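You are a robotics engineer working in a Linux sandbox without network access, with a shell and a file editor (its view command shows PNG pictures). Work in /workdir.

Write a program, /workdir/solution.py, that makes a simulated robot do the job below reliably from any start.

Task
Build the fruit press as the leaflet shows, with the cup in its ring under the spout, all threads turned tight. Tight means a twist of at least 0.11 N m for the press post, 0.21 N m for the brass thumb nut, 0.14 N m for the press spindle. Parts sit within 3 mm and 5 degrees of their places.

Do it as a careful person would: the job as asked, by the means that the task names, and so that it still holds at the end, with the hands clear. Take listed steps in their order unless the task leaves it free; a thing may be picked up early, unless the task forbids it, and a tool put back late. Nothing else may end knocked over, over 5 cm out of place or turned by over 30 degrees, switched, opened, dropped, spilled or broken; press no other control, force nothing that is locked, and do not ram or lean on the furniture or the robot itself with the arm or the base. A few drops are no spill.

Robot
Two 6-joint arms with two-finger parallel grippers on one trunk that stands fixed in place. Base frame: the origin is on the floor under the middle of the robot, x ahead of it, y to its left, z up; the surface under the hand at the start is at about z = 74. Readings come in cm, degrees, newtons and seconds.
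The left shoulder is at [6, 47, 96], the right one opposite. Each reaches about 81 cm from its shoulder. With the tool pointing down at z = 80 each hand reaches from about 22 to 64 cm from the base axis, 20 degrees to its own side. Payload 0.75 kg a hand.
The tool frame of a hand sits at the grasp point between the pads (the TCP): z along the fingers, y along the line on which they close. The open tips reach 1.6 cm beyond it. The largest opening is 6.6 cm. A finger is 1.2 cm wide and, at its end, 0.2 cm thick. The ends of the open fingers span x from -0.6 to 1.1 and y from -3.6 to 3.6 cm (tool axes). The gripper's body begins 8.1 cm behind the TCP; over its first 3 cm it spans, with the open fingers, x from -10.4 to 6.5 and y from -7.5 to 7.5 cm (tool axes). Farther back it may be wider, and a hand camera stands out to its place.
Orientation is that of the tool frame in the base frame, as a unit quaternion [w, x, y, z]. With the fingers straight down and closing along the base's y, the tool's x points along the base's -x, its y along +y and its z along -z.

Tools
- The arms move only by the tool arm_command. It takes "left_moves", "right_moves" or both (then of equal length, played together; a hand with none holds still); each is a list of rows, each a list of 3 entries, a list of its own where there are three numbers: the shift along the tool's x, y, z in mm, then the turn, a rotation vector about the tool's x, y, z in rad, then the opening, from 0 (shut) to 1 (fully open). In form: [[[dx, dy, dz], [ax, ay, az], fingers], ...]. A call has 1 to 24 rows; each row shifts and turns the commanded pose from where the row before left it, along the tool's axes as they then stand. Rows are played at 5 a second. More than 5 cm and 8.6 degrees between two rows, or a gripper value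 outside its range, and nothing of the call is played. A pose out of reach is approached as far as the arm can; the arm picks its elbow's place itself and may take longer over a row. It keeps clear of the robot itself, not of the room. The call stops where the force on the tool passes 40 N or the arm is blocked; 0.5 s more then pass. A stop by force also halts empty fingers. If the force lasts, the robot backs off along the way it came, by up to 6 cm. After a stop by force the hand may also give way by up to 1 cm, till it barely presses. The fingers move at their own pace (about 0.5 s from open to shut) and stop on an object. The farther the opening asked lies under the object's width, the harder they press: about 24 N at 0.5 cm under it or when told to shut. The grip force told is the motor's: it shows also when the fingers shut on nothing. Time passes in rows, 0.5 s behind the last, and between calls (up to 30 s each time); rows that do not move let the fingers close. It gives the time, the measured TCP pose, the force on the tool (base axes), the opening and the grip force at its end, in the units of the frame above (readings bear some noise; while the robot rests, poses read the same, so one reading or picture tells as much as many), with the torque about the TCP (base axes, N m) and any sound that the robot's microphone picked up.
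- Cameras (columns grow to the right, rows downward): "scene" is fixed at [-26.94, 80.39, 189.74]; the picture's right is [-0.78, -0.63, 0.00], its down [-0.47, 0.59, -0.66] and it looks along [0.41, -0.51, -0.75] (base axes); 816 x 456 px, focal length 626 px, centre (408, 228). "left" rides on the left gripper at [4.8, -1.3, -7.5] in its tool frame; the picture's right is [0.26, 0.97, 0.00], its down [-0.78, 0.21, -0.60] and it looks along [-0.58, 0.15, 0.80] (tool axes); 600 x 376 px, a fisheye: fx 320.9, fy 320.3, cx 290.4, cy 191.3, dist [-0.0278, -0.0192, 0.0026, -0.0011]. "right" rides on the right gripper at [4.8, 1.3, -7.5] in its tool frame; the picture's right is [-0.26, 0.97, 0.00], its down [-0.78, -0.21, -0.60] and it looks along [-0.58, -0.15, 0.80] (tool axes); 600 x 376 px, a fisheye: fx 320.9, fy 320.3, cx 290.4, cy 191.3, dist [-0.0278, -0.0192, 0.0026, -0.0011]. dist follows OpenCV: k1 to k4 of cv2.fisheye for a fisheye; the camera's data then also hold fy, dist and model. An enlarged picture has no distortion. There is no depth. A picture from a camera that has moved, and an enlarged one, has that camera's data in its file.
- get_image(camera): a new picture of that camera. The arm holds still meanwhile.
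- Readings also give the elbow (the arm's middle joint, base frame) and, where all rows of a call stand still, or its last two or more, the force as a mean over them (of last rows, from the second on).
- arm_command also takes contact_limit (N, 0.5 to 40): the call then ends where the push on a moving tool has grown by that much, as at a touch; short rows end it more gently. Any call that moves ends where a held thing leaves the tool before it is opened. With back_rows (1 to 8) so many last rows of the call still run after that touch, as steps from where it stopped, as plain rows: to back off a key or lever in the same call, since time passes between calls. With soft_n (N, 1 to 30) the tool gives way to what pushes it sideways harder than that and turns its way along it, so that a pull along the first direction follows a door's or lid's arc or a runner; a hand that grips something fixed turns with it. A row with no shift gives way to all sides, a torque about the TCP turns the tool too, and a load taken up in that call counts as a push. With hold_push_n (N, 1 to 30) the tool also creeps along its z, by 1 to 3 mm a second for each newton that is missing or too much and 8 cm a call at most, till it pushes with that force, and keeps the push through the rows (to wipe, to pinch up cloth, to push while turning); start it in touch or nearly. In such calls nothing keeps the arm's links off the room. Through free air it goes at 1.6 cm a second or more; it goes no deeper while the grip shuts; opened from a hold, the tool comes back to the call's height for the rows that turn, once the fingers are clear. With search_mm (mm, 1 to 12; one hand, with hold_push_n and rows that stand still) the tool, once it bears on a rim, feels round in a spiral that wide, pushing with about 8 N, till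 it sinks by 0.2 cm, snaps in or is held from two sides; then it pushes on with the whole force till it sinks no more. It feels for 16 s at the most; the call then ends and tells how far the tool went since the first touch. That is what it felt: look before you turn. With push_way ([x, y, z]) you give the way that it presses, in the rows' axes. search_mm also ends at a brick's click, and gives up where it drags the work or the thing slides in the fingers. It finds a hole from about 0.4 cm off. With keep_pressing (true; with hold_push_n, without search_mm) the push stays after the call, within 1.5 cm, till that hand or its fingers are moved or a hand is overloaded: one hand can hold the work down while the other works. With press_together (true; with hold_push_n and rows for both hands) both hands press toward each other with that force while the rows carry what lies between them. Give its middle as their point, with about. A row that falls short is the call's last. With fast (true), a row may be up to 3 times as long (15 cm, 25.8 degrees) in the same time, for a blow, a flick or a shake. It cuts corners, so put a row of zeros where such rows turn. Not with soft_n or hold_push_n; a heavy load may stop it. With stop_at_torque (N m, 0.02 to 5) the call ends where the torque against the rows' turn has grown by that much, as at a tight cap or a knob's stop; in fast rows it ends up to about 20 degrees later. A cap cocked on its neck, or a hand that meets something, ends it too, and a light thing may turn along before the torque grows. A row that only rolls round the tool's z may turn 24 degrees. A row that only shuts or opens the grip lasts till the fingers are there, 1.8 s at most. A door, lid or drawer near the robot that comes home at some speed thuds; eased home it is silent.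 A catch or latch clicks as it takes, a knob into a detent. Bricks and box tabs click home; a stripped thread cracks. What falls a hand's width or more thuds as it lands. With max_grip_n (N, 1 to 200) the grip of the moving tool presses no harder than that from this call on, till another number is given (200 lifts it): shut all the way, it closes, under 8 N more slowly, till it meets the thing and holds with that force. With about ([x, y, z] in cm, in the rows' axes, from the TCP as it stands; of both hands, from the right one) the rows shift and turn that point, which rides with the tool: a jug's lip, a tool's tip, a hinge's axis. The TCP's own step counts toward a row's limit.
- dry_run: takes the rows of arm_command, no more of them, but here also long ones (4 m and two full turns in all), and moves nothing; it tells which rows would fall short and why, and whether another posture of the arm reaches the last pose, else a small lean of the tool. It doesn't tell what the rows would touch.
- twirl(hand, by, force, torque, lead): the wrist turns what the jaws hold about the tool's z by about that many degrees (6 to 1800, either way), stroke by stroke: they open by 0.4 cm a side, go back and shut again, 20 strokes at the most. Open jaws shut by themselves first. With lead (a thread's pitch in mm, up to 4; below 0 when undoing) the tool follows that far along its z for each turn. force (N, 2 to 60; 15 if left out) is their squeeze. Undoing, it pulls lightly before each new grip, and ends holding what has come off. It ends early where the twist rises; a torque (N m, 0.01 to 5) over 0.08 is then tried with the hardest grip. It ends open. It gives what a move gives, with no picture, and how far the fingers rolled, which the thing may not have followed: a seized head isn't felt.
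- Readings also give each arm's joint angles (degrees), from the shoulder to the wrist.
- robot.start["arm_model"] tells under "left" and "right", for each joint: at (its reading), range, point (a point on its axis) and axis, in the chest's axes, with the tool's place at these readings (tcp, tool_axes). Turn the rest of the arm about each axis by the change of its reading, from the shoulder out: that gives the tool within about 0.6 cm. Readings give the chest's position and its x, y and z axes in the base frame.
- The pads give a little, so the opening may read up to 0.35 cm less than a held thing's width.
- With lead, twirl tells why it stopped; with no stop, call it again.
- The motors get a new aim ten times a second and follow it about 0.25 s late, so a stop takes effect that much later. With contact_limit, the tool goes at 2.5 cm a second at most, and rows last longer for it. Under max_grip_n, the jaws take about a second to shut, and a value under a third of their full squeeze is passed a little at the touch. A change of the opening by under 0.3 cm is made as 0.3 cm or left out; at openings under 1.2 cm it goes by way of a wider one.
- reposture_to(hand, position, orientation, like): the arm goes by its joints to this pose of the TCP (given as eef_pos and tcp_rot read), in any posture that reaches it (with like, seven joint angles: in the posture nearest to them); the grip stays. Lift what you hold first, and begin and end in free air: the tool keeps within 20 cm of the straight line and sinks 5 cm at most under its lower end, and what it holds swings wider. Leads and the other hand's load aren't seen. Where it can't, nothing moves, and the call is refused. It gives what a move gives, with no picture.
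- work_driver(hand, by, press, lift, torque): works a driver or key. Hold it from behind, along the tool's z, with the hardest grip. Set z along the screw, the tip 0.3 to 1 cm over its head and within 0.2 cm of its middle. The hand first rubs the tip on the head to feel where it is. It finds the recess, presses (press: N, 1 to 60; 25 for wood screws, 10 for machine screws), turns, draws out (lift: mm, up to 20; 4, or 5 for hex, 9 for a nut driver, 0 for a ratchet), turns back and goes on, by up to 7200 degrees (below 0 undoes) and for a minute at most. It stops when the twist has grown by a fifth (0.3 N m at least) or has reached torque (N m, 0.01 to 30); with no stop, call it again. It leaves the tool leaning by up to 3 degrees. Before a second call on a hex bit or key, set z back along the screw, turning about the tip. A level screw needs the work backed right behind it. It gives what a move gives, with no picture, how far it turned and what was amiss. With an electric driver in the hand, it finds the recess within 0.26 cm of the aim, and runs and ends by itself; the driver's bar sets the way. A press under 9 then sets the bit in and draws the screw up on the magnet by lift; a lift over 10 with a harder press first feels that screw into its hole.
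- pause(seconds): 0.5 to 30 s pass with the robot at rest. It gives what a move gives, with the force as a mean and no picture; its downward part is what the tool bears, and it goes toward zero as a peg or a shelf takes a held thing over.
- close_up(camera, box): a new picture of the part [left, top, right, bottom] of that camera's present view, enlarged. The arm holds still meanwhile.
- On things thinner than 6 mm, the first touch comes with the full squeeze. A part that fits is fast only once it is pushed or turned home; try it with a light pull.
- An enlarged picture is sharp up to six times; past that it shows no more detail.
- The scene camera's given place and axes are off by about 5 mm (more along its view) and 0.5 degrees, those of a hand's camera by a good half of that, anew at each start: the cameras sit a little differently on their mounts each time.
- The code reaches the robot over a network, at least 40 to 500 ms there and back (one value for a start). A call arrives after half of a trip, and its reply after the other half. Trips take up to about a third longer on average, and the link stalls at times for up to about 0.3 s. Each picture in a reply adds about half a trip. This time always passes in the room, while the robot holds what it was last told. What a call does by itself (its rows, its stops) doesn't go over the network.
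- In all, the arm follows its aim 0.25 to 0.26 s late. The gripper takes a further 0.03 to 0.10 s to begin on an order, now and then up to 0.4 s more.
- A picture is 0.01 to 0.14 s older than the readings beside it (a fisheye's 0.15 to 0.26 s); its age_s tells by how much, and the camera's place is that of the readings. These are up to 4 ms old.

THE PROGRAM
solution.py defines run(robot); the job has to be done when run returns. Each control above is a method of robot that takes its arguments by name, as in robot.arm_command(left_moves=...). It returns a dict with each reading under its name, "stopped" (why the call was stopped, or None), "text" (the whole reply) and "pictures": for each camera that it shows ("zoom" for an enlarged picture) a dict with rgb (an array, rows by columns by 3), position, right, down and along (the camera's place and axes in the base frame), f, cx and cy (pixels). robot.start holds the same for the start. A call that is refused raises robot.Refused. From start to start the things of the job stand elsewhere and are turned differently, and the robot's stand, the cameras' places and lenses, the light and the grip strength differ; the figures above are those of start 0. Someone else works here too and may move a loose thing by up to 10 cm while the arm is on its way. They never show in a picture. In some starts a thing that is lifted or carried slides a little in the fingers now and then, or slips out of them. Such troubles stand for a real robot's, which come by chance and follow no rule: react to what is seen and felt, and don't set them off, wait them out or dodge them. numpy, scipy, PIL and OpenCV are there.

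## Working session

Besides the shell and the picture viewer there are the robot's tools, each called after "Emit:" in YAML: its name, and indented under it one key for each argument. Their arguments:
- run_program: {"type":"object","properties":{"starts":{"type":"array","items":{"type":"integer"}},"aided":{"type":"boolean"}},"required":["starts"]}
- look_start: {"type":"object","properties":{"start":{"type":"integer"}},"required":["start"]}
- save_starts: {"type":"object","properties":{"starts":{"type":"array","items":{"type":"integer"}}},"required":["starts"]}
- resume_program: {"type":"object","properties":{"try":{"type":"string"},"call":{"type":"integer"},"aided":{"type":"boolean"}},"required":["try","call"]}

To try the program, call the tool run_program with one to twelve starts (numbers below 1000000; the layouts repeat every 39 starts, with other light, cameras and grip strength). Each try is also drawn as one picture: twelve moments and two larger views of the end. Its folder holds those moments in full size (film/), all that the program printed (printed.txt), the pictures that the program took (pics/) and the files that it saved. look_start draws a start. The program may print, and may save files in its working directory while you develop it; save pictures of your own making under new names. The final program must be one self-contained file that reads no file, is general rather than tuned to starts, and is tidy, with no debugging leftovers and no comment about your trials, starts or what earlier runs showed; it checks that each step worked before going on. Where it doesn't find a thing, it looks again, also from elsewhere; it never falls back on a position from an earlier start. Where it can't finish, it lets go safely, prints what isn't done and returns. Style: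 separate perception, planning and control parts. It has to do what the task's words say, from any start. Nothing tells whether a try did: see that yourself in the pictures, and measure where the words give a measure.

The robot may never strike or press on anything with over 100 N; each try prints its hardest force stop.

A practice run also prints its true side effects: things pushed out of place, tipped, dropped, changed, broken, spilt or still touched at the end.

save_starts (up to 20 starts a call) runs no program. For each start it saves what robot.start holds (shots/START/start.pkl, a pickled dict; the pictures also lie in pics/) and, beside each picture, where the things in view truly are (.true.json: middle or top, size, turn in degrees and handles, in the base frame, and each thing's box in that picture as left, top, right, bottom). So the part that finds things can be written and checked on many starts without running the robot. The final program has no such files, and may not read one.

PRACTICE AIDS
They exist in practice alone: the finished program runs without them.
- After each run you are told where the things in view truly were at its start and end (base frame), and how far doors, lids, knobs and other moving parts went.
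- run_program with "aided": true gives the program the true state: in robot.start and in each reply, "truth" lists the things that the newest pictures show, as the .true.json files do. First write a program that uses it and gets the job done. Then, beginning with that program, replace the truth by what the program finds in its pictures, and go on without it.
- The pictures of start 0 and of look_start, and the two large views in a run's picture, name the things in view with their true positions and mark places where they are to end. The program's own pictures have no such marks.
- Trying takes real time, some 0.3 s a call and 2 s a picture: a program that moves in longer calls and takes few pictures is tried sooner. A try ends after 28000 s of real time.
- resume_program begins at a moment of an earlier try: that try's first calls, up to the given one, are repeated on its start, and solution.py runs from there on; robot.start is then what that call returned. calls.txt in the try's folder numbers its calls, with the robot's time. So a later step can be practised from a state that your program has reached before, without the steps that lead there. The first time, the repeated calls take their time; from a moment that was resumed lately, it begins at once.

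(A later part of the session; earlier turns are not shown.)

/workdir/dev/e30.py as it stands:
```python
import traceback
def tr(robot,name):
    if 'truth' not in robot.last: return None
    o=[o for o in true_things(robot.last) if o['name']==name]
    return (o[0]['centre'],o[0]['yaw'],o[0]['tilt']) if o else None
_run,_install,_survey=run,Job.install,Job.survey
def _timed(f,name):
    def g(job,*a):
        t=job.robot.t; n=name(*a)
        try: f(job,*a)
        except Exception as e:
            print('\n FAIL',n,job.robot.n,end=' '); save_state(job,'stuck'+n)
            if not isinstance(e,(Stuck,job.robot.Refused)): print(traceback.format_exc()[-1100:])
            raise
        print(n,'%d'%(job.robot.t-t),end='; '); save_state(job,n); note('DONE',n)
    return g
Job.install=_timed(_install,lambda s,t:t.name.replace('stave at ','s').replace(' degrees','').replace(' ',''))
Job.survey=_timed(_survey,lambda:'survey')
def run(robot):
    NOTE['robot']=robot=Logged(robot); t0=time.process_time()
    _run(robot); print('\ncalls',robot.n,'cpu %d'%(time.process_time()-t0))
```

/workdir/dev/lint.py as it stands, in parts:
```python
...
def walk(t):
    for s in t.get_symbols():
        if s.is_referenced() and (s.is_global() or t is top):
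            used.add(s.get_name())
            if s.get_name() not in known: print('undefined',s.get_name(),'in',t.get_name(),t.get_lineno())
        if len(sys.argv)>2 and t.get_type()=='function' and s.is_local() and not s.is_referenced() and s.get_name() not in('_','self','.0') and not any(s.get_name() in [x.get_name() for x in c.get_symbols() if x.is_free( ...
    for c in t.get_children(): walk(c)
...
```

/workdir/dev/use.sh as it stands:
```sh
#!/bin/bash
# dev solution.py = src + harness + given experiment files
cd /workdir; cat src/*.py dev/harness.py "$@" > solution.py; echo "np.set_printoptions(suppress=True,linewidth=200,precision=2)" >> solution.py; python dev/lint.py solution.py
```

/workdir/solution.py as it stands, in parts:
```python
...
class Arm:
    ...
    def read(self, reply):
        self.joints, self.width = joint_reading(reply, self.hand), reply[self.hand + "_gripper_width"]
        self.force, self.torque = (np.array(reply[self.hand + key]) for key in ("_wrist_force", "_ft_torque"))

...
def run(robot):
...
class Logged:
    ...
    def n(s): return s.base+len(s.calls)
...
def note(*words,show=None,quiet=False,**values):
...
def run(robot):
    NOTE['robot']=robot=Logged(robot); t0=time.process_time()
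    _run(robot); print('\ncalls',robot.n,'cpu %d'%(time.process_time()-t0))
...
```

```bash
cd /workdir; export OMP_NUM_THREADS=1 OPENBLAS_NUM_THREADS=1; cat dev/t101.py; timeout 500 python dev/t101.py 043 hoop ram 2>&1 | cut -c1-200; grep -n "cup" runs/043_start173/notes.txt | cut -c1-170 | tr -s ' ' | head -20
```

```text
import re,glob,sys,numpy as np
np.set_printoptions(precision=2,linewidth=200,suppress=True)
v=lambda s:np.array([float(x) for x in s.split()])
for kind in sys.argv[2:]:
  print(kind)
  for f in sorted(glob.glob(f'/workdir/runs/{sys.argv[1]}_start*/notes.txt')):
    cur=None;P=[];A=None
    for l in open(f):
        if ' seat ' in l: cur=l.split()[2]; P=[]
        if cur!=kind: continue
        m=re.search(r'approach \d off=([0-9.]+) miss=\[([^]]*)\]',l)
        if m: A=v(m[2])
        m=re.search(r'pushed goal=([-0-9.]+) lag=([-0-9.]+) at=\[([^]]*)\] force=\[([^]]*)\]',l)
        if m: P.append((float(m[2]),v(m[3])[:3],v(m[4])))
        m=re.search(r'placed '+kind+r' off=\[([^]]*)\]',l)
        if m and P: o=v(m[1])[:3]; print(f[14:26],'appr',A[:2],'lag',P[0][0],*[p[1] for p in P],'F',P[-1][2],'->',o,'%.2f'%np.hypot(*o[:2])); cur=None
hoop
043_start156 appr [ 0.02 -0.02] lag 0.0 [-0.09 -0.03 -0.37] F [ 0.4 -0.4 -1.9] -> [-0.05 -0.   -0.03] 0.05
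043_start162 appr [-0.05 -0.07] lag 0.0 [-0.11 -0.1  -0.64] F [ 4.   5.2 -1.9] -> [-0.04 -0.06 -0.03] 0.07
043_start166 appr [-0.04  0.03] lag 0.0 [-0.03  0.05 -0.39] F [ 0.4  0.3 -0.8] -> [-0.01  0.02 -0.01] 0.02
043_start167 appr [0.08 0.03] lag 0.0 [ 0.05  0.07 -0.49] F [ 6.1  4.  -3. ] -> [-0.06  0.09 -0.02] 0.11
043_start168 appr [0.05 0.  ] lag 0.0 [ 0.17  0.03 -0.27] F [ 4.9  7.1 -3.5] -> [ 0.2   0.13 -0.02] 0.24
043_start173 appr [ 0.04 -0.04] lag 0.0 [ 0.05 -0.16 -0.32] F [-0.8  1.6  0. ] -> [ 0.02 -0.11 -0.01] 0.11
043_start175 appr [-0.02  0.07] lag 0.01 [ 0.05 -0.06 -0.53] F [-2.1 -2.3  0.8] -> [ 0.07  0.03 -0.06] 0.08
043_start178 appr [-0.01  0.02] lag 0.02 [-0.04 -0.1  -0.71] F [-1.1 -1.5 -0.6] -> [ 0.02 -0.04 -0.03] 0.04
043_start180 appr [-0.1   0.15] lag 0.0 [-0.02  0.04 -0.63] F [ 4.1 -5.2 -0.2] -> [ 0.01 -0.02 -0.02] 0.02
043_start182 appr [0.   0.05] lag 0.01 [ 0.02 -0.01 -0.6 ] F [2.1 1.4 2. ] -> [ 0.08 -0.18 -0.03] 0.20
043_start192 appr [-0.12  0.07] lag 0.0 [-0.09  0.01 -0.58] F [-0.6  1.8 -1.5] -> [-0.05  0.02 -0.02] 0.05
ram
043_start156 appr [-0.04  0.05] lag 0.0 [0.01 0.02 1.1 ] [ 0.23 -0.01  0.01] F [ 1.4 -1.6  9.2] -> [ 0.13 -0.01  0.  ] 0.13
043_start162 appr [ 0.   -0.04] lag 0.0 [ 0.01 -0.06  1.08] [ 0.08 -0.24  0.01] F [0.6 0.  6.9] -> [-0.05 -0.1  -0.01] 0.11
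043_start166 appr [ 0.01 -0.08] lag 0.0 [-0.1  -0.02  1.07] [-0.03 -0.05  0.03] F [0.  0.5 8.7] -> [-0.05 -0.05 -0.  ] 0.07
043_start167 appr [ 0.01 -0.02] lag 0.18 [ 0.04 -0.11  1.16] [ 0.29 -0.19  0.13] F [-0.7  1.3  3.4] -> [ 0.11 -0.09 -0.  ] 0.14
043_start168 appr [-0.1   0.01] lag 0.0 [-0.07  0.02  1.18] [ 0.05 -0.07  0.08] F [-1.7  0.8  3. ] -> [ 0.02  0.1  -0.1 ] 0.10
043_start173 appr [-0.    0.05] lag 0.05 [ 0.07 -0.08  1.22] [ 0.2  -0.16  0.09] F [ 0.4 -0.6  1.6] -> [0.17 0.05 0.01] 0.18
043_start175 appr [-0.06 -0.06] lag 0.42 [ 0.04 -0.09  0.99] [ 0.13 -0.29 -0.03] F [-0.6  1.2  2.9] -> [-0.02 -0.14 -0.01] 0.14
043_start178 appr [ 0.1  -0.07] lag 0.17 [ 0.14 -0.14  1.17] [ 0.25 -0.29  0.12] F [-0.5  0.2  0.6] -> [ 0.11 -0.08 -0.08] 0.14
043_start180 appr [0.12 0.19] lag 0.13 [ 0.08 -0.01  1.05] [ 0.23 -0.04 -0.01] F [-0.4 -0.4  6.6] -> [ 0.02 -0.07 -0.  ] 0.07
043_start182 appr [-0.04 -0.11] lag 0.23 [ 0.04 -0.1   1.07] [ 0.11 -0.22 -0.02] F [1.4 0.5 7.3] -> [ 0.08 -0.15 -0.01] 0.17
043_start192 appr [ 0.03 -0.09] lag 0.06 [ 0.01 -0.1   1.21] [ 0.21 -0.11  0.04] F [-0.9  0.3  2.9] -> [ 0.09 -0.04 -0.01] 0.10
26:[71] search cup supports=[0.65]
808:[1159] pick cup left cost=0.04 gap=0.55 width=5.45 at=[0. 0. 2.5] tilt=9.88
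809:[1162] locate cup support=0.91 colour=1 seen=105 err=[ 0.01 0.01 -0.26 -0.1 -0.11 -0. ]
812:[1166] closed cup width=0.30 wanted=5.45 error=[-0.17 -0.09 0.02 0.07 -0. -0.46] grip=32.90
813:[1166] trouble the cup has to be found again: the fingers missed it 
814:[1174] search cup supports=[0.33 0.84]
816:[1174] pick cup left cost=0.04 gap=0.55 width=5.45 at=[0. 0. 2.5] tilt=9.96
817:[1176] locate cup support=0.92 colour=1 seen=105 err=[ 0.07 0.09 -0.36 -0.18 -0.16 0. ]
819:[1179] closed cup width=5.41 wanted=5.45 error=[ 0.07 -0.06 0.01 -0.04 0.06 0.17] grip=32.70
821:[1180] seat cup cost=0.02 seat=0
825:[1187] measure cup left support=0.54 seen=122 err=[-0.55 -0.11 0.98 -0.91 2.65 -0.01]
826:[1187] measure cup right support=0.54 seen=122 err=[-0.55 -0.11 0.98 -0.91 2.65 -0.01]
832:[1195] measure cup left support=0.52 seen=196 err=[ 0.11 0.01 -0.04 0.36 0.09 0. ]
833:[1195] measure cup right support=0.52 seen=196 err=[ 0.11 0.01 -0.04 0.36 0.09 0. ]
834:[1195] placed cup off=[ 0.11 0.01 -0.04 0.36 0.09 0. ] at=[-12.09 0.01 1.16] yaw=0.00
835:[1195] DONE cup 
```

```bash
cd /workdir; cat > dev/final.py <<'E'
"""solution.py = src without the development notes"""
import glob,subprocess,ast
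lines=''.join(open(f).read() for f in sorted(glob.glob('/workdir/src/*.py'))).split('\n')
ind=lambda l:len(l)-len(l.lstrip()); out=[]
for i,l in enumerate(lines):
    if l.lstrip().startswith(('note(','self.pictures = pictures')):
        nxt=next(x for x in lines[i+1:] if x.strip())
        if out[-1].rstrip().endswith(':') and ind(out[-1])<ind(l) and ind(nxt)<ind(l): out.pop()
    else: out.append(l)
s='\n'.join(out).rstrip('\n')+'\n'; ast.parse(s); open('/workdir/solution.py','w').write(s)
subprocess.run(['python','/workdir/dev/lint.py','/workdir/solution.py','all'])
print(len(s.split('\n')),'lines; longest',max(map(len,out)),'; over 130:',sum(len(l)>130 for l in out))
E
python dev/final.py; grep -n "note\b\|\.last\b\|open(\|pickle\|truth" solution.py | head; awk 'length>132{print FILENAME":"FNR": "length}' solution.py | wc -l
```

```text
unused local twist in between 116
unused local half in corners_of 176
unused local frame in placed 182
unused local z in finger_section 265
unused local along in finger_section 265
unused local opening in finger_corners 272
unused local sign in finger_corners 272
unused local opening in finger_balls 277
unused local opening in hand_solids 298
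unused local wider in hand_solids 298
unused local near in hand_solids 298
unused local left in hand_solids 298
unused local right in hand_solids 298
unused local outer in hand_solids 298
unused local middle in balls_in 330
unused local height in leaning 345
unused local raised in leaning 345
unused local colour in paint 408
unused local z in paint 408
unused local cost in grip 411
unused local balls in grip 411
unused local hidden in layer 959
unused local slopes in layer 959
unused local across in layer 959
unused local rows in __init__ 1004
unused local k in genexpr 1069
unused local name in _racked 1129
unused local shape in _racked 1129
unused local rack in contents 1139
unused local without in shape_of 1142
unused local shape in supply 1176
unused local without in part_solids 1192
unused local shape in confirmed 1246
unused local doubt in confirmed 1246
unused local frame in lambda 1255
unused local vacant in find_shape 1255
unused local spots in find_shape 1255
unused local area in sight_press 1335
unused local yaws in sight_press 1335
unused local pads in measure_load 1375
unused local near in search 1415
unused local picture in _racked_spindle 1433
unused local tool in clearance 1464
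unused local k in genexpr 1611
unused local chain in putting_costs 1629
unused local solids in putting_costs 1629
unused local shape in putting_costs 1629
unused local tools in putting_costs 1629
unused local seat in putting_costs 1629
unused local in_the_way in meeting 1642
unused local balls in meeting 1642
unused local foreseen in plan_pick 1689
unused local space in entry 1819
unused local tools in entry 1819
unused local stations in resampled 1875
unused local marks in resampled 1875
unused local start in __init__ 2098
unused local part in look_at_seat 2387
unused local points in look_at_seat 2387
unused local ends in crank_home 2589
unused globals ['run']
unused methods []
unused attrs []
2688 lines; longest 143 ; over 130: 23
1155:        """Takes note that a part is in no seat, but has this pose."""
1160:        """Takes note of where a part is seen, in its place or not."""
1995:        """Takes note of how far the joints trail after a move through free air."""
2246:        """Takes note that a part is not where it was thought to be, and gives the trouble to raise."""
18
```

```bash
cd /workdir; cat > dev/unused.py <<'E'
import ast,sys
t=ast.parse(open(sys.argv[1]).read())
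for f in ast.walk(t):
    if isinstance(f,ast.FunctionDef):
        st={n.id for n in ast.walk(f) if isinstance(n,ast.Name) and isinstance(n.ctx,ast.Store)}|{a.arg for a in f.args.args}
        ld={n.id for n in ast.walk(f) if isinstance(n,ast.Name) and isinstance(n.ctx,ast.Load)}
        u=st-ld-{'_','self'}
        if u: print(f.name,f.lineno,u)
E
python dev/unused.py solution.py; dev/use.sh dev/e30.py
```

```text
(no output)
```

Emit:
run_program:
  starts: [209,211,223,229,200,204,206,221,225,226,230,233]
  aided: false

```text
start 209: the program ran to its end; ended at 455 s after 216 calls; force stops 0; side effects: fp stave on the floor; picture: runs/045_start209/film.png
truly, at the start (base frame, cm): oak stave middle [60.4, 40.8, 79.7], turned -92.0 degrees; oak stave middle [60.2, 36.6, 79.7], turned -92.0 degrees; oak stave middle [60.0, 32.4, 79.7], turned -92.0 degrees; oak stave middle [59.9, 28.2, 79.7], turned -92.0 degrees; oak stave middle [59.7, 24.0, 79.7], turned -92.0 degrees; oak stave middle [66.0, 40.6, 79.7], turned -92.0 degrees; oak stave middle [65.8, 36.4, 79.7], turned -92.0 degrees; oak stave middle [65.6, 32.2, 79.7], turned -92.0 degrees; oak stave middle [65.5, 28.0, 79.7], turned -92.0 degrees; oak stave middle [65.3, 23.8, 79.7], turned -92.0 degrees; basket hoop middle [67.2, -31.6, 74.8], turned 1.0 degrees; pressing ram middle [54.8, 54.3, 79.6], turned 178.0 degrees; press yoke middle [40.4, -24.5, 75.0], turned 87.0 degrees; enamel juice cup middle [46.6, 43.8, 75.7], turned -125.0 degrees; press post middle [51.7, -13.9, 83.7], turned -92.0 degrees; brass thumb nut middle [51.5, -18.8, 77.5], turned -92.0 degrees
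truly, at the end (base frame, cm): oak stave middle [60.4, 40.9, 79.7], turned -92.0 degrees; oak stave middle [60.2, 36.7, 79.7], turned -92.0 degrees; oak stave middle [60.0, 32.5, 79.7], turned -92.0 degrees; oak stave middle [25.6, 1.3, 0.5], turned 68.0 degrees; oak stave middle [59.4, 9.8, 84.6], turned -126.0 degrees; oak stave middle [66.0, 40.6, 79.7], turned -92.0 degrees; oak stave middle [65.8, 36.4, 79.7], turned -92.0 degrees; oak stave middle [65.6, 32.2, 79.7], turned -92.0 degrees; oak stave middle [65.5, 28.6, 79.7], turned -92.0 degrees; oak stave middle [61.6, 6.8, 84.6], turned -162.0 degrees; basket hoop middle [67.2, -31.6, 74.8], turned 1.0 degrees; pressing ram middle [54.8, 54.3, 79.6], turned 178.0 degrees; press yoke middle [40.4, -24.5, 75.0], turned 87.0 degrees; enamel juice cup middle [46.6, 43.8, 75.7], turned -125.0 degrees; press post middle [51.7, -13.9, 83.7], turned -92.0 degrees; brass thumb nut middle [51.5, -18.8, 77.5], turned -92.0 degrees
survey 149; s54 37; s18 26;  STOP 120 held thing left tool; ; 
 FAIL s-18 120 Again: the stave 2 has left the fingers.
 STOP 141 held thing left tool; ; 
 FAIL s-18 141 Again: the stave 2 has left the fingers.
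 HEARD 181 thud; 
 FAIL s-18 187 Again: the stave 2 has to be found again: it is no longer where it was.

 FAIL s-18 199 Again: no hand can grip the stave 2.

 FAIL s-18 203 Again: the stave 2 has to be found again: it no longer lies where it did.

 FAIL s-18 211 Not done, since no hand can grip the stave 2: stave at -18 degrees, stave at -54 degrees, stave at -90 degrees, stave at -126 degrees, stave at -162 degrees, stave at 162 degrees, stave at 126 degrees, stave at 90 degrees, hoop, ram, left post, right post, yoke, left nut, right nut, spindle, cup.

calls 216 cpu 62

start 211: the program ran to its end; ended at 2332 s after 1145 calls; force stops 0; side effects: none; picture: runs/045_start211/film.png
truly, at the start (base frame, cm): oak stave middle [54.3, 43.5, 79.7], turned -60.0 degrees; oak stave middle [56.5, 39.9, 79.7], turned -60.0 degrees; oak stave middle [58.6, 36.2, 79.7], turned -60.0 degrees; oak stave middle [60.7, 32.6, 79.7], turned -60.0 degrees; oak stave middle [62.8, 29.0, 79.7], turned -60.0 degrees; oak stave middle [59.2, 46.3, 79.7], turned -60.0 degrees; oak stave middle [61.3, 42.7, 79.7], turned -60.0 degrees; oak stave middle [63.4, 39.1, 79.7], turned -60.0 degrees; oak stave middle [65.5, 35.5, 79.7], turned -60.0 degrees; oak stave middle [67.7, 31.8, 79.7], turned -60.0 degrees; basket hoop middle [62.7, -25.3, 74.8], turned 173.0 degrees; pressing ram middle [39.4, 36.2, 79.6], turned -171.0 degrees; press yoke middle [34.0, -23.4, 75.0], turned -96.0 degrees; enamel juice cup middle [34.8, 56.4, 75.7], turned -67.0 degrees; press post middle [47.6, -13.5, 83.7], turned -87.0 degrees; brass thumb nut middle [47.9, -18.4, 77.5], turned -87.0 degrees
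truly, at the end (base frame, cm): oak stave middle [56.6, 8.2, 84.6], turned 162.0 degrees; oak stave middle [51.0, 4.1, 84.6], turned -90.0 degrees; oak stave middle [54.5, 5.2, 84.6], turned -54.0 degrees; oak stave middle [54.5, 14.7, 84.6], turned -126.0 degrees; oak stave middle [56.6, 11.8, 84.6], turned -162.0 degrees; oak stave middle [45.4, 11.8, 84.6], turned -18.0 degrees; oak stave middle [45.4, 8.2, 84.6], turned -162.0 degrees; oak stave middle [47.6, 5.2, 84.6], turned -126.0 degrees; oak stave middle [47.6, 14.8, 84.6], turned 126.0 degrees; oak stave middle [51.0, 15.9, 84.6], turned -90.0 degrees; basket hoop middle [51.0, 10.0, 88.9], turned -179.0 degrees; pressing ram middle [51.1, 9.9, 85.3], turned 164.0 degrees; press yoke middle [51.0, 10.0, 93.2], turned 90.0 degrees; enamel juice cup middle [38.8, 9.8, 76.9], turned -39.0 degrees; press post middle [51.0, 20.8, 87.9], turned -153.0 degrees; brass thumb nut middle [51.0, -0.8, 94.6], turned -105.0 degrees
survey 133; s54 58; s18 30; s-18 40; s-54 29; s-90 28; s-126 35; s-162 45; s162 39; s126 38; s90 119; hoop 35; ram 51; leftpost 255; rightpost 287; yoke 86; leftnut 331; rightnut 359; spindle 254; cup 48; 
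calls 1145 cpu 99

start 223: the program ran to its end; ended at 2475 s after 1185 calls; force stops 0; side effects: none; picture: runs/045_start223/film.png
truly, at the start (base frame, cm): oak stave middle [53.1, 39.8, 79.7], turned -102.0 degrees; oak stave middle [52.2, 35.7, 79.7], turned -102.0 degrees; oak stave middle [51.4, 31.6, 79.7], turned -102.0 degrees; oak stave middle [50.5, 27.5, 79.7], turned -102.0 degrees; oak stave middle [49.7, 23.4, 79.7], turned -102.0 degrees; oak stave middle [58.6, 38.7, 79.7], turned -102.0 degrees; oak stave middle [57.7, 34.5, 79.7], turned -102.0 degrees; oak stave middle [56.9, 30.4, 79.7], turned -102.0 degrees; oak stave middle [56.0, 26.3, 79.7], turned -102.0 degrees; oak stave middle [55.1, 22.2, 79.7], turned -102.0 degrees; basket hoop middle [60.6, -37.9, 74.8], turned -87.0 degrees; pressing ram middle [36.9, 23.0, 79.6], turned -90.0 degrees; press yoke middle [35.6, -31.9, 75.0], turned -86.0 degrees; enamel juice cup middle [40.7, 38.5, 75.7], turned -15.0 degrees; press post middle [43.4, -17.6, 83.7], turned -83.0 degrees; brass thumb nut middle [44.1, -22.4, 77.5], turned -83.0 degrees
truly, at the end (base frame, cm): oak stave middle [45.4, -1.8, 84.6], turned -162.0 degrees; oak stave middle [51.0, -5.9, 84.6], turned -90.0 degrees; oak stave middle [54.4, -4.7, 84.6], turned -54.0 degrees; oak stave middle [56.6, -1.8, 84.6], turned -18.0 degrees; oak stave middle [54.5, 4.8, 84.6], turned -126.0 degrees; oak stave middle [51.0, 5.9, 84.6], turned -90.0 degrees; oak stave middle [47.5, 4.8, 84.6], turned 126.0 degrees; oak stave middle [45.5, 1.7, 84.6], turned 162.0 degrees; oak stave middle [47.6, -4.8, 84.6], turned -126.0 degrees; basket hoop middle [50.9, 0.0, 88.9], turned -1.0 degrees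; pressing ram middle [51.1, -0.2, 85.3], turned 120.0 degrees; press yoke middle [51.0, 0.1, 93.2], turned -90.0 degrees; enamel juice cup middle [38.8, 0.0, 76.9], turned -56.0 degrees; press post middle [51.0, 10.8, 87.9], turned 172.0 degrees; brass thumb nut middle [51.0, 10.8, 94.6], turned -26.0 degrees; press post middle [51.0, -10.8, 87.9], turned 173.0 degrees
survey 134; s54 65; s18 28; s-18 69; s-54 75; s-90 157; s-126 41; s-162 32; s162 34; s126 36; s90 30; hoop 46; ram 63; leftpost 318; rightpost 325; yoke 61; leftnut 296;  STOP 951 torque grew by amount ;  STOP 959 torque grew by amount ; rightnut 282; spindle 287; cup 54; 
calls 1185 cpu 97

start 229: the program ran to its end; ended at 2310 s after 1152 calls; force stops 0; side effects: none; picture: runs/045_start229/film.png
truly, at the start (base frame, cm): oak stave middle [39.5, 52.5, 79.7], turned -92.0 degrees; oak stave middle [39.4, 48.3, 79.7], turned -92.0 degrees; oak stave middle [39.3, 44.1, 79.7], turned -92.0 degrees; oak stave middle [39.2, 39.9, 79.7], turned -92.0 degrees; oak stave middle [39.1, 35.7, 79.7], turned -92.0 degrees; oak stave middle [45.1, 52.3, 79.7], turned -92.0 degrees; oak stave middle [45.0, 48.1, 79.7], turned -92.0 degrees; oak stave middle [44.9, 43.9, 79.7], turned -92.0 degrees; oak stave middle [44.8, 39.7, 79.7], turned -92.0 degrees; oak stave middle [44.7, 35.5, 79.7], turned -92.0 degrees; basket hoop middle [51.4, -10.1, 74.8], turned 174.0 degrees; pressing ram middle [27.9, 40.1, 79.6], turned -108.0 degrees; press yoke middle [24.8, -15.2, 75.0], turned -84.0 degrees; enamel juice cup middle [39.2, 63.2, 75.7], turned 60.0 degrees; press post middle [33.4, -6.0, 83.7], turned -91.0 degrees; brass thumb nut middle [33.4, -10.9, 77.5], turned -91.0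 degrees
truly, at the end (base frame, cm): oak stave middle [41.0, 9.2, 84.6], turned -90.0 degrees; oak stave middle [44.5, 10.3, 84.6], turned -54.0 degrees; oak stave middle [46.6, 13.1, 84.6], turned -18.0 degrees; oak stave middle [46.7, 16.8, 84.6], turned 18.0 degrees; oak stave middle [44.5, 19.8, 84.6], turned -126.0 degrees; oak stave middle [41.1, 20.9, 84.6], turned 90.0 degrees; oak stave middle [37.6, 19.8, 84.6], turned 125.0 degrees; oak stave middle [35.4, 16.8, 84.6], turned 162.0 degrees; oak stave middle [35.4, 13.1, 84.6], turned -162.0 degrees; oak stave middle [37.6, 10.3, 84.6], turned -126.0 degrees; basket hoop middle [41.0, 15.2, 88.9], turned 179.0 degrees; pressing ram middle [41.0, 14.9, 85.3], turned -103.0 degrees; press yoke middle [41.0, 15.1, 93.2], turned -90.0 degrees; enamel juice cup middle [28.7, 14.9, 76.9], turned -171.0 degrees; press post middle [41.0, 25.8, 87.9], turned 128.0 degrees; brass thumb nut middle [41.0, 25.8, 94.6], turned 172.0 degrees
survey 132; s54 38; s18 32; s-18 35; s-54 31; s-90 35; s-126 36; s-162 37; s162 28; s126 40; s90 42; hoop 33; 
 FAIL ram 315 Again: the ram has to be found again: it is no longer where it was.
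ram 39; leftpost 308; rightpost 254; yoke 72; leftnut 336; rightnut 318; spindle 344; cup 43; 
calls 1152 cpu 120

start 200: the program ran to its end; ended at 2745 s after 1164 calls; force stops 0; side effects: none; picture: runs/045_start200/film.png
truly, at the start (base frame, cm): oak stave middle [55.1, 40.2, 79.7], turned -113.0 degrees; oak stave middle [53.4, 36.4, 79.7], turned -113.0 degrees; oak stave middle [51.8, 32.5, 79.7], turned -113.0 degrees; oak stave middle [50.1, 28.6, 79.7], turned -113.0 degrees; oak stave middle [48.4, 24.8, 79.7], turned -113.0 degrees; oak stave middle [60.2, 38.0, 79.7], turned -113.0 degrees; oak stave middle [58.6, 34.2, 79.7], turned -113.0 degrees; oak stave middle [56.9, 30.3, 79.7], turned -113.0 degrees; oak stave middle [55.3, 26.4, 79.7], turned -113.0 degrees; oak stave middle [53.6, 22.6, 79.7], turned -113.0 degrees; basket hoop middle [60.4, -24.2, 74.8], turned 15.0 degrees; pressing ram middle [37.5, 20.5, 79.6], turned 14.0 degrees; press yoke middle [35.3, -28.5, 75.0], turned -91.0 degrees; enamel juice cup middle [40.6, 37.7, 75.7], turned -3.0 degrees; press post middle [44.6, -20.5, 83.7], turned -96.0 degrees; brass thumb nut middle [44.1, -25.4, 77.5], turned -96.0 degrees
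truly, at the end (base frame, cm): 
survey 147; s54 63; s18 31; s-18 74; s-54 74; s-90 114; s-126 59; s-162 36; s162 36; s126 42; s90 40; hoop 34; ram 52; leftpost 354; rightpost 321;  STOP 663 held thing left tool; ; 
 FAIL yoke 663 Again: the yoke has left the fingers.
yoke 57; leftnut 391; rightnut 330; spindle 359; cup 47; 
calls 1164 cpu 105

start 204: the program ran to its end; ended at 1357 s after 715 calls; force stops 0; side effects: none; picture: runs/045_start204/film.png
truly, at the start (base frame, cm): oak stave middle [49.7, 34.8, 79.7], turned -92.0 degrees; oak stave middle [49.5, 30.6, 79.7], turned -92.0 degrees; oak stave middle [49.4, 26.4, 79.7], turned -92.0 degrees; oak stave middle [49.3, 22.2, 79.7], turned -92.0 degrees; oak stave middle [49.1, 18.0, 79.7], turned -92.0 degrees; oak stave middle [55.3, 34.6, 79.7], turned -92.0 degrees; oak stave middle [55.1, 30.4, 79.7], turned -92.0 degrees; oak stave middle [55.0, 26.2, 79.7], turned -92.0 degrees; oak stave middle [54.9, 22.0, 79.7], turned -92.0 degrees; oak stave middle [54.7, 17.8, 79.7], turned -92.0 degrees; basket hoop middle [58.9, -34.8, 74.8], turned -163.0 degrees; pressing ram middle [37.4, 33.8, 79.6], turned 119.0 degrees; press yoke middle [33.5, -33.8, 75.0], turned -90.0 degrees; enamel juice cup middle [54.3, 43.3, 75.7], turned -128.0 degrees; press post middle [44.3, -20.3, 83.7], turned -102.0 degrees; brass thumb nut middle [43.2, -25.1, 77.5], turned -102.0 degrees
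truly, at the end (base frame, cm): 
survey 120; s54 59; s18 25; s-18 61; s-54 70; s-90 74; s-126 47; s-162 35; s162 40; s126 26; s90 27; hoop 35; ram 43; leftpost 274; rightpost 266; yoke 39;  STOP 666 held thing left tool; ; 
 FAIL leftnut 666 Again: the nut 1 has left the fingers.

 FAIL leftnut 679 Again: the nut 1 has to be found again: it no longer lies where it did.

 FAIL leftnut 687 Again: the nut 1 has to be found again: it no longer lies where it did.

 FAIL leftnut 695 Again: the nut 1 has to be found again: it no longer lies where it did.

 FAIL leftnut 703 Again: the nut 1 has to be found again: it no longer lies where it did.

 FAIL leftnut 711 Not done, since the nut 1 has to be found again: it no longer lies where it did: left nut, right nut, spindle, cup.

calls 715 cpu 81

start 206: the program ran to its end; ended at 2415 s after 1091 calls; force stops 0; side effects: none; picture: runs/045_start206/film.png
truly, at the start (base frame, cm): oak stave middle [55.2, 42.2, 79.7], turned -88.0 degrees; oak stave middle [55.3, 38.0, 79.7], turned -88.0 degrees; oak stave middle [55.4, 33.8, 79.7], turned -88.0 degrees; oak stave middle [55.6, 29.6, 79.7], turned -88.0 degrees; oak stave middle [55.7, 25.4, 79.7], turned -88.0 degrees; oak stave middle [60.7, 42.4, 79.7], turned -88.0 degrees; oak stave middle [60.9, 38.2, 79.7], turned -88.0 degrees; oak stave middle [61.0, 34.0, 79.7], turned -88.0 degrees; oak stave middle [61.1, 29.8, 79.7], turned -88.0 degrees; oak stave middle [61.3, 25.6, 79.7], turned -88.0 degrees; basket hoop middle [68.6, -26.4, 74.8], turned 105.0 degrees; pressing ram middle [43.6, 39.4, 79.6], turned -154.0 degrees; press yoke middle [38.9, -31.8, 75.0], turned -96.0 degrees; enamel juice cup middle [71.3, 30.0, 75.7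], turned 21.0 degrees; press post middle [49.7, -13.9, 83.7], turned -96.0 degrees; brass thumb nut middle [49.2, -18.8, 77.5], turned -96.0 degrees
truly, at the end (base frame, cm): oak stave middle [59.5, 0.2, 84.6], turned 126.0 degrees; oak stave middle [61.6, 3.2, 84.6], turned 162.0 degrees; oak stave middle [56.0, -0.9, 84.6], turned -90.0 degrees; oak stave middle [61.6, 6.8, 84.6], turned -162.0 degrees; oak stave middle [59.5, 9.8, 84.6], turned -126.0 degrees; oak stave middle [56.0, 10.9, 84.6], turned -90.0 degrees; oak stave middle [52.5, 9.8, 84.6], turned -54.0 degrees; oak stave middle [50.4, 6.8, 84.6], turned 162.0 degrees; oak stave middle [50.4, 3.2, 84.6], turned -162.0 degrees; oak stave middle [52.6, 0.2, 84.6], turned -126.0 degrees; basket hoop middle [56.0, 4.9, 88.9], turned 180.0 degrees; pressing ram middle [56.1, 4.9, 85.3], turned 47.0 degrees; press yoke middle [38.9, -31.8, 75.0], turned -96.0 degrees; enamel juice cup middle [71.3, 30.0, 75.7], turned 21.0 degrees; press post middle [56.0, 15.8, 87.9], turned -174.0 degrees; brass thumb nut middle [49.2, -18.8, 77.5], turned -95.0 degrees
survey 164; s54 61; s18 38; s-18 48; s-54 42; s-90 50; s-126 38; s-162 62; s162 61; s126 57; s90 42; hoop 42; ram 51; 
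 FAIL leftpost 505 Again: the left post does not get tight.

 FAIL leftpost 630 Again: the left post does not get tight.

 FAIL leftpost 728 Again: the left post does not get tight.

 FAIL leftpost 855 Again: the left post does not get tight.

 FAIL leftpost 977 Again: the left post does not get tight.

 FAIL leftpost 1087 Not done, since the left post does not get tight: left post, right post, yoke, left nut, right nut, spindle, cup.

calls 1091 cpu 69

start 221: the program ran to its end; ended at 2640 s after 1096 calls; force stops 0; side effects: none; picture: runs/045_start221/film.png
truly, at the start (base frame, cm): oak stave middle [57.2, 49.4, 79.7], turned -91.0 degrees; oak stave middle [57.1, 45.2, 79.7], turned -91.0 degrees; oak stave middle [57.0, 41.0, 79.7], turned -91.0 degrees; oak stave middle [57.0, 36.8, 79.7], turned -91.0 degrees; oak stave middle [56.9, 32.6, 79.7], turned -91.0 degrees; oak stave middle [62.8, 49.2, 79.7], turned -91.0 degrees; oak stave middle [62.7, 45.0, 79.7], turned -91.0 degrees; oak stave middle [62.6, 40.9, 79.7], turned -91.0 degrees; oak stave middle [62.6, 36.7, 79.7], turned -91.0 degrees; oak stave middle [62.5, 32.5, 79.7], turned -91.0 degrees; basket hoop middle [62.0, -22.7, 74.8], turned -176.0 degrees; pressing ram middle [39.2, 32.9, 79.6], turned 87.0 degrees; press yoke middle [36.9, -18.1, 75.0], turned -88.0 degrees; enamel juice cup middle [36.9, 51.4, 75.7], turned 149.0 degrees; press post middle [45.2, -10.2, 83.7], turned -90.0 degrees; brass thumb nut middle [45.2, -15.1, 77.5], turned -90.0 degrees
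truly, at the end (base frame, cm): oak stave middle [47.6, 5.2, 84.6], turned -126.0 degrees; oak stave middle [56.6, 11.8, 84.6], turned -162.0 degrees; oak stave middle [47.6, 14.8, 84.6], turned 126.0 degrees; oak stave middle [45.4, 11.8, 84.6], turned 162.0 degrees; oak stave middle [45.4, 8.2, 84.6], turned -162.0 degrees; oak stave middle [51.0, 15.9, 84.6], turned -90.0 degrees; oak stave middle [51.0, 4.1, 84.6], turned -90.0 degrees; basket hoop middle [51.2, 10.0, 88.9], turned -179.0 degrees; pressing ram middle [51.2, 10.0, 85.3], turned 66.0 degrees; press yoke middle [51.0, 10.0, 93.2], turned 90.0 degrees; enamel juice cup middle [38.8, 10.0, 76.9], turned 121.0 degrees; press post middle [51.0, 20.8, 87.9], turned -144.0 degrees; brass thumb nut middle [51.0, 20.8, 94.6], turned -105.0 degrees; press post middle [51.0, -0.8, 87.9], turned 10.0 degrees; brass thumb nut middle [51.0, -0.8, 94.6], turned 155.0 degrees; press spindle middle [51.0, 10.0, 95.5], turned 0.0 degrees
survey 154; s54 106; s18 45; s-18 51; s-54 36; s-90 44; s-126 46; s-162 43; s162 46; s126 44; s90 35; hoop 46; ram 50; leftpost 269; rightpost 336; yoke 111; leftnut 438; rightnut 338; spindle 315; cup 43; 
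calls 1096 cpu 97

start 225: the program ran to its end; ended at 2276 s after 934 calls; force stops 0; side effects: none; picture: runs/045_start225/film.png
truly, at the start (base frame, cm): oak stave middle [49.2, 50.6, 79.7], turned -85.0 degrees; oak stave middle [49.6, 46.4, 79.7], turned -85.0 degrees; oak stave middle [49.9, 42.3, 79.7], turned -85.0 degrees; oak stave middle [50.3, 38.1, 79.7], turned -85.0 degrees; oak stave middle [50.6, 33.9, 79.7], turned -85.0 degrees; oak stave middle [54.8, 51.1, 79.7], turned -85.0 degrees; oak stave middle [55.2, 46.9, 79.7], turned -85.0 degrees; oak stave middle [55.5, 42.7, 79.7], turned -85.0 degrees; oak stave middle [55.9, 38.5, 79.7], turned -85.0 degrees; oak stave middle [56.2, 34.3, 79.7], turned -85.0 degrees; basket hoop middle [60.5, -11.2, 74.8], turned -11.0 degrees; pressing ram middle [37.7, 52.3, 79.6], turned 31.0 degrees; press yoke middle [37.4, -23.0, 75.0], turned 101.0 degrees; enamel juice cup middle [67.0, 54.4, 75.7], turned -10.0 degrees; press post middle [46.6, -9.7, 83.7], turned -89.0 degrees; brass thumb nut middle [46.7, -14.6, 77.5], turned -89.0 degrees
truly, at the end (base frame, cm): oak stave middle [47.6, 10.2, 84.6], turned -126.0 degrees; oak stave middle [51.0, 9.1, 84.6], turned 90.0 degrees; oak stave middle [56.6, 13.2, 84.6], turned 162.0 degrees; oak stave middle [56.6, 16.8, 84.6], turned -162.0 degrees; oak stave middle [54.4, 19.7, 84.6], turned -126.0 degrees; oak stave middle [51.1, 20.9, 84.6], turned -90.0 degrees; oak stave middle [47.6, 19.8, 84.6], turned 126.0 degrees; oak stave middle [45.4, 16.8, 84.6], turned 162.0 degrees; oak stave middle [45.4, 13.2, 84.6], turned -162.0 degrees; oak stave middle [54.4, 10.2, 84.6], turned -54.0 degrees; basket hoop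 middle [51.0, 15.0, 88.9], turned 0.0 degrees; pressing ram middle [51.1, 15.1, 85.3], turned -68.0 degrees; press yoke middle [51.0, 15.0, 93.2], turned -90.0 degrees; enamel juice cup middle [67.0, 54.4, 75.7], turned -10.0 degrees; press post middle [51.0, 25.8, 87.9], turned -154.0 degrees; brass thumb nut middle [51.0, 25.8, 94.6], turned 174.0 degrees
survey 164; s54 41; s18 32; s-18 41; s-54 46; s-90 42; s-126 42; s-162 38; s162 40; s126 54; s90 42; hoop 72; ram 53; leftpost 273; rightpost 347; yoke 113; leftnut 370; rightnut 326; 
 FAIL spindle 910 Again: no hand can grip the spindle.

 FAIL spindle 914 Again: no hand can grip the spindle.

 FAIL spindle 918 Again: no hand can grip the spindle.

 FAIL spindle 922 Again: no hand can grip the spindle.

 FAIL spindle 926 Again: no hand can grip the spindle.

 FAIL spindle 930 Not done, since no hand can grip the spindle: spindle, cup.

calls 934 cpu 118

start 226: the program ran to its end; ended at 2657 s after 1250 calls; force stops 0; side effects: none; picture: runs/045_start226/film.png
truly, at the start (base frame, cm): oak stave middle [61.7, 49.6, 79.7], turned -111.0 degrees; oak stave middle [60.2, 45.7, 79.7], turned -111.0 degrees; oak stave middle [58.6, 41.8, 79.7], turned -111.0 degrees; oak stave middle [57.1, 37.8, 79.7], turned -111.0 degrees; oak stave middle [55.6, 33.9, 79.7], turned -111.0 degrees; oak stave middle [66.9, 47.6, 79.7], turned -111.0 degrees; oak stave middle [65.4, 43.7, 79.7], turned -111.0 degrees; oak stave middle [63.9, 39.8, 79.7], turned -111.0 degrees; oak stave middle [62.4, 35.8, 79.7], turned -111.0 degrees; oak stave middle [60.9, 31.9, 79.7], turned -111.0 degrees; basket hoop middle [68.5, -18.4, 74.8], turned -14.0 degrees; pressing ram middle [43.2, 36.1,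 79.6], turned 177.0 degrees; press yoke middle [40.5, -17.5, 75.0], turned -90.0 degrees; enamel juice cup middle [43.0, 51.5, 75.7], turned -13.0 degrees; press post middle [48.5, -9.5, 83.7], turned -90.0 degrees; brass thumb nut middle [48.5, -14.4, 77.5], turned -90.0 degrees
truly, at the end (base frame, cm): oak stave middle [56.0, 4.0, 84.6], turned -90.0 degrees; oak stave middle [61.6, 11.8, 84.6], turned -162.0 degrees; oak stave middle [59.5, 5.2, 84.6], turned 126.0 degrees; oak stave middle [59.5, 14.7, 84.6], turned -126.0 degrees; oak stave middle [56.1, 15.9, 84.6], turned -90.0 degrees; oak stave middle [52.6, 14.8, 84.6], turned -54.0 degrees; oak stave middle [50.4, 11.8, 84.6], turned 162.0 degrees; oak stave middle [50.4, 8.2, 84.6], turned -162.0 degrees; oak stave middle [52.5, 5.2, 84.6], turned -126.0 degrees; basket hoop middle [56.1, 10.0, 88.9], turned -180.0 degrees; pressing ram middle [56.2, 9.9, 85.3], turned -94.0 degrees; press yoke middle [56.1, 9.9, 93.2], turned 90.0 degrees; enamel juice cup middle [43.8, 9.9, 76.9], turned -50.0 degrees; press post middle [56.0, 20.8, 87.9], turned -130.0 degrees; brass thumb nut middle [56.0, 20.8, 94.6], turned -32.0 degrees; press post middle [56.0, -0.8, 87.9], turned -89.0 degrees
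survey 145; s54 67; s18 31; s-18 38; s-54 32; s-90 54; s-126 32; s-162 29; s162 35; s126 34; s90 45;  STOP 300 held thing left tool; ; 
 FAIL hoop 300 Again: the hoop has left the fingers.

 FAIL hoop 315 Again: the hoop has to be found again: it is no longer where it was.
hoop 84; ram 42; leftpost 257; rightpost 402; yoke 97;  STOP 725 held thing left tool; ; 
 FAIL leftnut 725 Again: the nut 1 has left the fingers.

 FAIL leftnut 741 Again: the nut 1 has to be found again: it is no longer where it was.
leftnut 305; rightnut 351; spindle 401; cup 37; 
calls 1250 cpu 115

start 230: the program ran to its end; ended at 2196 s after 1114 calls; force stops 0; side effects: none; picture: runs/045_start230/film.png
truly, at the start (base frame, cm): oak stave middle [46.1, 47.1, 79.7], turned -101.0 degrees; oak stave middle [45.3, 43.0, 79.7], turned -101.0 degrees; oak stave middle [44.5, 38.9, 79.7], turned -101.0 degrees; oak stave middle [43.8, 34.7, 79.7], turned -101.0 degrees; oak stave middle [43.0, 30.6, 79.7], turned -101.0 degrees; oak stave middle [51.6, 46.1, 79.7], turned -101.0 degrees; oak stave middle [50.8, 42.0, 79.7], turned -101.0 degrees; oak stave middle [50.1, 37.9, 79.7], turned -101.0 degrees; oak stave middle [49.3, 33.7, 79.7], turned -101.0 degrees; oak stave middle [48.5, 29.6, 79.7], turned -101.0 degrees; basket hoop middle [44.7, -27.6, 74.8], turned 177.0 degrees; pressing ram middle [27.4, 28.8, 79.6], turned -111.0 degrees; press yoke middle [24.4, -20.1, 75.0], turned -89.0 degrees; enamel juice cup middle [31.0, 42.8, 75.7], turned -119.0 degrees; press post middle [32.3, -10.5, 83.7], turned -90.0 degrees; brass thumb nut middle [32.2, -15.4, 77.5], turned -90.0 degrees
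truly, at the end (base frame, cm): oak stave middle [41.0, 4.1, 84.6], turned -90.0 degrees; oak stave middle [44.5, 5.2, 84.6], turned 126.0 degrees; oak stave middle [46.7, 8.2, 84.6], turned 162.0 degrees; oak stave middle [46.6, 11.8, 84.6], turned 18.0 degrees; oak stave middle [44.4, 14.8, 84.6], turned -126.0 degrees; oak stave middle [41.1, 15.9, 84.6], turned 90.0 degrees; oak stave middle [37.5, 14.8, 84.6], turned 126.0 degrees; oak stave middle [35.4, 11.9, 84.6], turned 162.0 degrees; oak stave middle [35.4, 8.1, 84.6], turned -162.0 degrees; oak stave middle [37.5, 5.3, 84.6], turned -126.0 degrees; basket hoop middle [41.0, 10.1, 88.9], turned 0.0 degrees; pressing ram middle [41.1, 10.0, 85.3], turned -2.0 degrees; press yoke middle [41.1, 10.1, 93.2], turned 90.0 degrees; enamel juice cup middle [28.8, 9.9, 76.9], turned -40.0 degrees; press post middle [41.0, 20.8, 87.9], turned -30.0 degrees; brass thumb nut middle [41.0, 20.8, 94.6], turned -24.0 degrees
survey 136; s54 54; s18 28; s-18 47; s-54 46; s-90 38; s-126 26; s-162 32; s162 27; s126 35; s90 38; hoop 39; ram 45; leftpost 260; rightpost 264;  STOP 667 arm was blocked; comma; 
 FAIL yoke 667 Again: the right arm was stopped on its way.
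yoke 22; leftnut 318; rightnut 244; spindle 262; cup 48; 
calls 1114 cpu 103

start 233: the program ran to its end; ended at 2292 s after 1159 calls; force stops 0; side effects: none; picture: runs/045_start233/film.png
truly, at the start (base frame, cm): oak stave middle [54.9, 55.0, 79.7], turned -93.0 degrees; oak stave middle [54.7, 50.8, 79.7], turned -93.0 degrees; oak stave middle [54.5, 46.6, 79.7], turned -93.0 degrees; oak stave middle [54.3, 42.4, 79.7], turned -93.0 degrees; oak stave middle [54.1, 38.2, 79.7], turned -93.0 degrees; oak stave middle [60.5, 54.7, 79.7], turned -93.0 degrees; oak stave middle [60.3, 50.5, 79.7], turned -93.0 degrees; oak stave middle [60.1, 46.3, 79.7], turned -93.0 degrees; oak stave middle [59.9, 42.1, 79.7], turned -93.0 degrees; oak stave middle [59.7, 37.9, 79.7], turned -93.0 degrees; basket hoop middle [65.1, -12.9, 74.8], turned -24.0 degrees; pressing ram middle [42.8, 36.3, 79.6], turned 170.0 degrees; press yoke middle [39.2, -15.0, 75.0], turned 92.0 degrees; enamel juice cup middle [73.0, 20.5, 75.7], turned -40.0 degrees; press post middle [47.7, -4.2, 83.7], turned -91.0 degrees; brass thumb nut middle [47.7, -9.1, 77.5], turned -91.0 degrees
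truly, at the end (base frame, cm): oak stave middle [61.6, 16.8, 84.6], turned -162.0 degrees; oak stave middle [56.0, 9.1, 84.6], turned -90.0 degrees; oak stave middle [59.5, 10.2, 84.6], turned 126.0 degrees; oak stave middle [61.6, 13.1, 84.6], turned -18.0 degrees; oak stave middle [59.5, 19.7, 84.6], turned -126.0 degrees; oak stave middle [56.1, 20.9, 84.6], turned -90.0 degrees; oak stave middle [52.5, 19.8, 84.6], turned 126.0 degrees; oak stave middle [50.3, 16.8, 84.6], turned -18.0 degrees; oak stave middle [50.4, 13.2, 84.6], turned -162.0 degrees; oak stave middle [52.6, 10.2, 84.6], turned -126.0 degrees; basket hoop middle [55.9, 15.0, 88.9], turned 0.0 degrees; pressing ram middle [56.1, 14.9, 85.3], turned 71.0 degrees; press yoke middle [56.1, 15.1, 93.2], turned 90.0 degrees; enamel juice cup middle [43.8, 15.0, 76.9], turned 34.0 degrees; press post middle [56.0, 25.8, 87.9], turned -160.0 degrees; brass thumb nut middle [56.0, 25.8, 94.6], turned -39.0 degrees
survey 113; s54 37; s18 33; s-18 41; s-54 36; s-90 36; s-126 25; s-162 28; s162 24; s126 38; s90 31; hoop 60; ram 39; leftpost 250; rightpost 258;  STOP 587 held thing left tool; ; 
 FAIL yoke 587 Again: the yoke has left the fingers.
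yoke 68;  STOP 708 torque grew by amount ; leftnut 366; rightnut 318; spindle 341; cup 37; 
calls 1159 cpu 107
```

```bash
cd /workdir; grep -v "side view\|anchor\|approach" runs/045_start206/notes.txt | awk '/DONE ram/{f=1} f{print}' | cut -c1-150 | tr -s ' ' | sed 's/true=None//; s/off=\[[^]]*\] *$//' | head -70
```

```text
[351] DONE ram 
[351] pick post 1 left cost=1.62 gap=0.55 width=1.80 at=[ 0. 0. 10.3] tilt=59.83
[354] locate post rack support=0.75 colour=1 seen=161 err=[-0.22 0.06 0.02 0.01 0.21 -0.25]
[354] locate post 1 support=0.80 colour=1 seen=80 err=[ 0. -0. -0. -0.02 -0.02 -0. ]
[357] closed post 1 width=1.72 wanted=1.80 error=[-0.05 0.16 -0.05 -0.34 -0.09 -0.22] grip=33.30
[358] lifted rise=[-0.08 -0.04 1.1 ] force=[ 3.3 -5.7 -6.9]
[361] lifted rise=[-0.04 -0.15 3.13] force=[ 1.9 -4.8 -5.6]
[361] seat left post cost=0.60 seat=0
[367] measure post 1 left support=0.80 seen=99 err=[ 0.02 -0.08 0.04 -1.24 -0.03 -0. ]
[367] measure post 1 right support=0.80 seen=99 err=[ 0.02 -0.08 0.04 -1.24 -0.03 -0. ]
[371] pushed goal=-0.13 lag=0.25 at=[ 0.01 0.03 -0.1 -0.23 0.12 0.04] force=[1.3 1.9 2.8]
[373] measure post 1 left support=0.76 seen=93 err=[-0.01 -0.03 0.11 -0.15 0.08 -0. ]
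[373] measure post 1 right support=0.76 seen=93 err=[-0.01 -0.03 0.11 -0.15 0.08 -0. ]
[373] on stud off=[0.01 0.01 0.02] lean=0.43
[380] measure post 1 left support=0.87 seen=140 err=[-0.02 -0.02 -0.01 -0.32 0.05 -0. ]
[380] measure post 1 right support=0.87 seen=140 err=[-0.02 -0.02 -0.01 -0.32 0.05 -0. ]
[380] placed post 1 off=[-0.02 -0.02 -0.01 -0.32 0.05 -0. ] at=[-0.02 10.78 7.47] yaw=-0.12
[380] sweep left tilt=30 span=155.00
[388] stroke turned=155.00 width=1.72 twist=[0.01] 
[393] stroke turned=155.00 width=1.72 twist=[0.06] 
[398] stroke turned=155.00 width=1.71 twist=[0.02] 
[403] stroke turned=155.00 width=1.71 twist=[0.04] 
[408] stroke turned=155.00 width=1.71 twist=[0.03] 
[413] stroke turned=155.00 width=1.71 twist=[0.04] 
[418] stroke turned=155.00 width=1.71 twist=[0.05] 
[422] stroke turned=90.00 width=1.71 twist=[0.08] 
[428] measure post 1 left support=0.79 seen=140 err=[-0. -0. 0.18 -0.08 -0.22 0. ]
[428] measure post 1 right support=0.79 seen=140 err=[-0. -0. 0.18 -0.08 -0.22 0. ]
[428] placed post 1 off=[-0. -0. 0.18 -0.08 -0.22 0. ] at=[-0. 10.8 7.24] yaw=0.00
[433] stroke turned=155.00 width=1.71 twist=[0.05] 
[438] stroke turned=155.00 width=1.71 twist=[0.2] 
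[443] stroke turned=155.00 width=1.71 twist=[0.1] 
[447] stroke turned=40.00 width=1.72 twist=[0.19] 
[452] measure post 1 left support=0.73 seen=146 err=[ 0. -0.01 0.09 -0.07 -0.3 0. ]
[452] measure post 1 right support=0.73 seen=146 err=[ 0. -0.01 0.09 -0.07 -0.3 0. ]
[452] placed post 1 off=[ 0. -0.01 0.09 -0.07 -0.3 0. ] at=[ 0. 10.79 7.15] yaw=0.00
[456] stroke turned=35.00 width=1.71 twist=[0.24] 
[459] stroke turned=35.00 width=1.71 twist=[0.26] 
[468] stroke turned=35.00 width=1.71 twist=[0.24 0.29 0.25 0.18 0.15 0.2 0.23] 
[474] measure post 1 left support=0.73 seen=145 err=[ 0. -0.01 -0.01 -0.14 -0.23 0. ]
[474] measure post 1 right support=0.73 seen=145 err=[ 0. -0.01 -0.01 -0.14 -0.23 0. ]
[474] placed post 1 off=[ 0. -0.01 -0.01 -0.14 -0.23 0. ] at=[ 0. 10.79 7.12] yaw=0.00
[478] stroke turned=35.00 width=1.72 twist=[0.21] 
[481] stroke turned=35.00 width=1.71 twist=[0.23] 
[484] stroke turned=35.00 width=1.71 twist=[0.2] 
[487] stroke turned=35.00 width=1.71 twist=[0.24] 
[490] stroke turned=35.00 width=1.71 twist=[0.24] 
[499] stroke turned=35.00 width=1.71 twist=[0.23 0.3 0.23 0.14 0.17 0.28 0.21] 
[505] measure post 1 left support=0.75 seen=144 err=[-0.01 -0.01 0.07 -0.07 -0.28 0. ]
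[505] measure post 1 right support=0.75 seen=144 err=[-0.01 -0.01 0.07 -0.07 -0.28 0. ]
[505] placed post 1 off=[-0.01 -0.01 0.07 -0.07 -0.28 0. ] at=[-0.01 10.79 7.12] yaw=0.00
[505] trouble the left post does not get tight 
[505] sweep left tilt=30 span=155.00
[509] stroke turned=35.00 width=1.71 twist=[0.13] 
[512] stroke turned=35.00 width=1.71 twist=[0.29] 
[515] stroke turned=35.00 width=1.71 twist=[0.2] 
[518] stroke turned=35.00 width=1.71 twist=[0.25] 
[521] stroke turned=35.00 width=1.71 twist=[0.22] 
[524] stroke turned=35.00 width=1.71 twist=[0.25] 
[527] stroke turned=35.00 width=1.71 twist=[0.24] 
[536] stroke turned=35.00 width=1.71 twist=[0.17 0.28 0.2 0.2 0.18 0.27 0.29] 
[542] measure post 1 left support=0.74 seen=144 err=[ 0. -0.01 0.11 -0.09 -0.26 0. ]
[542] measure post 1 right support=0.74 seen=144 err=[ 0. -0.01 0.11 -0.09 -0.26 0. ]
[542] placed post 1 off=[ 0. -0.01 0.11 -0.09 -0.26 0. ] at=[ 0. 10.79 7.15] yaw=0.00
[547] stroke turned=155.00 width=1.71 twist=[0.12] 
[551] stroke turned=95.00 width=1.72 twist=[0.16] 
[556] measure post 1 left support=0.73 seen=144 err=[-0. -0.01 0.11 -0.06 -0.33 0. ]
[556] measure post 1 right support=0.73 seen=144 err=[-0. -0.01 0.11 -0.06 -0.33 0. ]
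[556] placed post 1 off=[-0. -0.01 0.11 -0.06 -0.33 0. ] at=[-0. 10.79 7.17] yaw=0.00
[560] stroke turned=35.00 width=1.71 twist=[0.25] 
```

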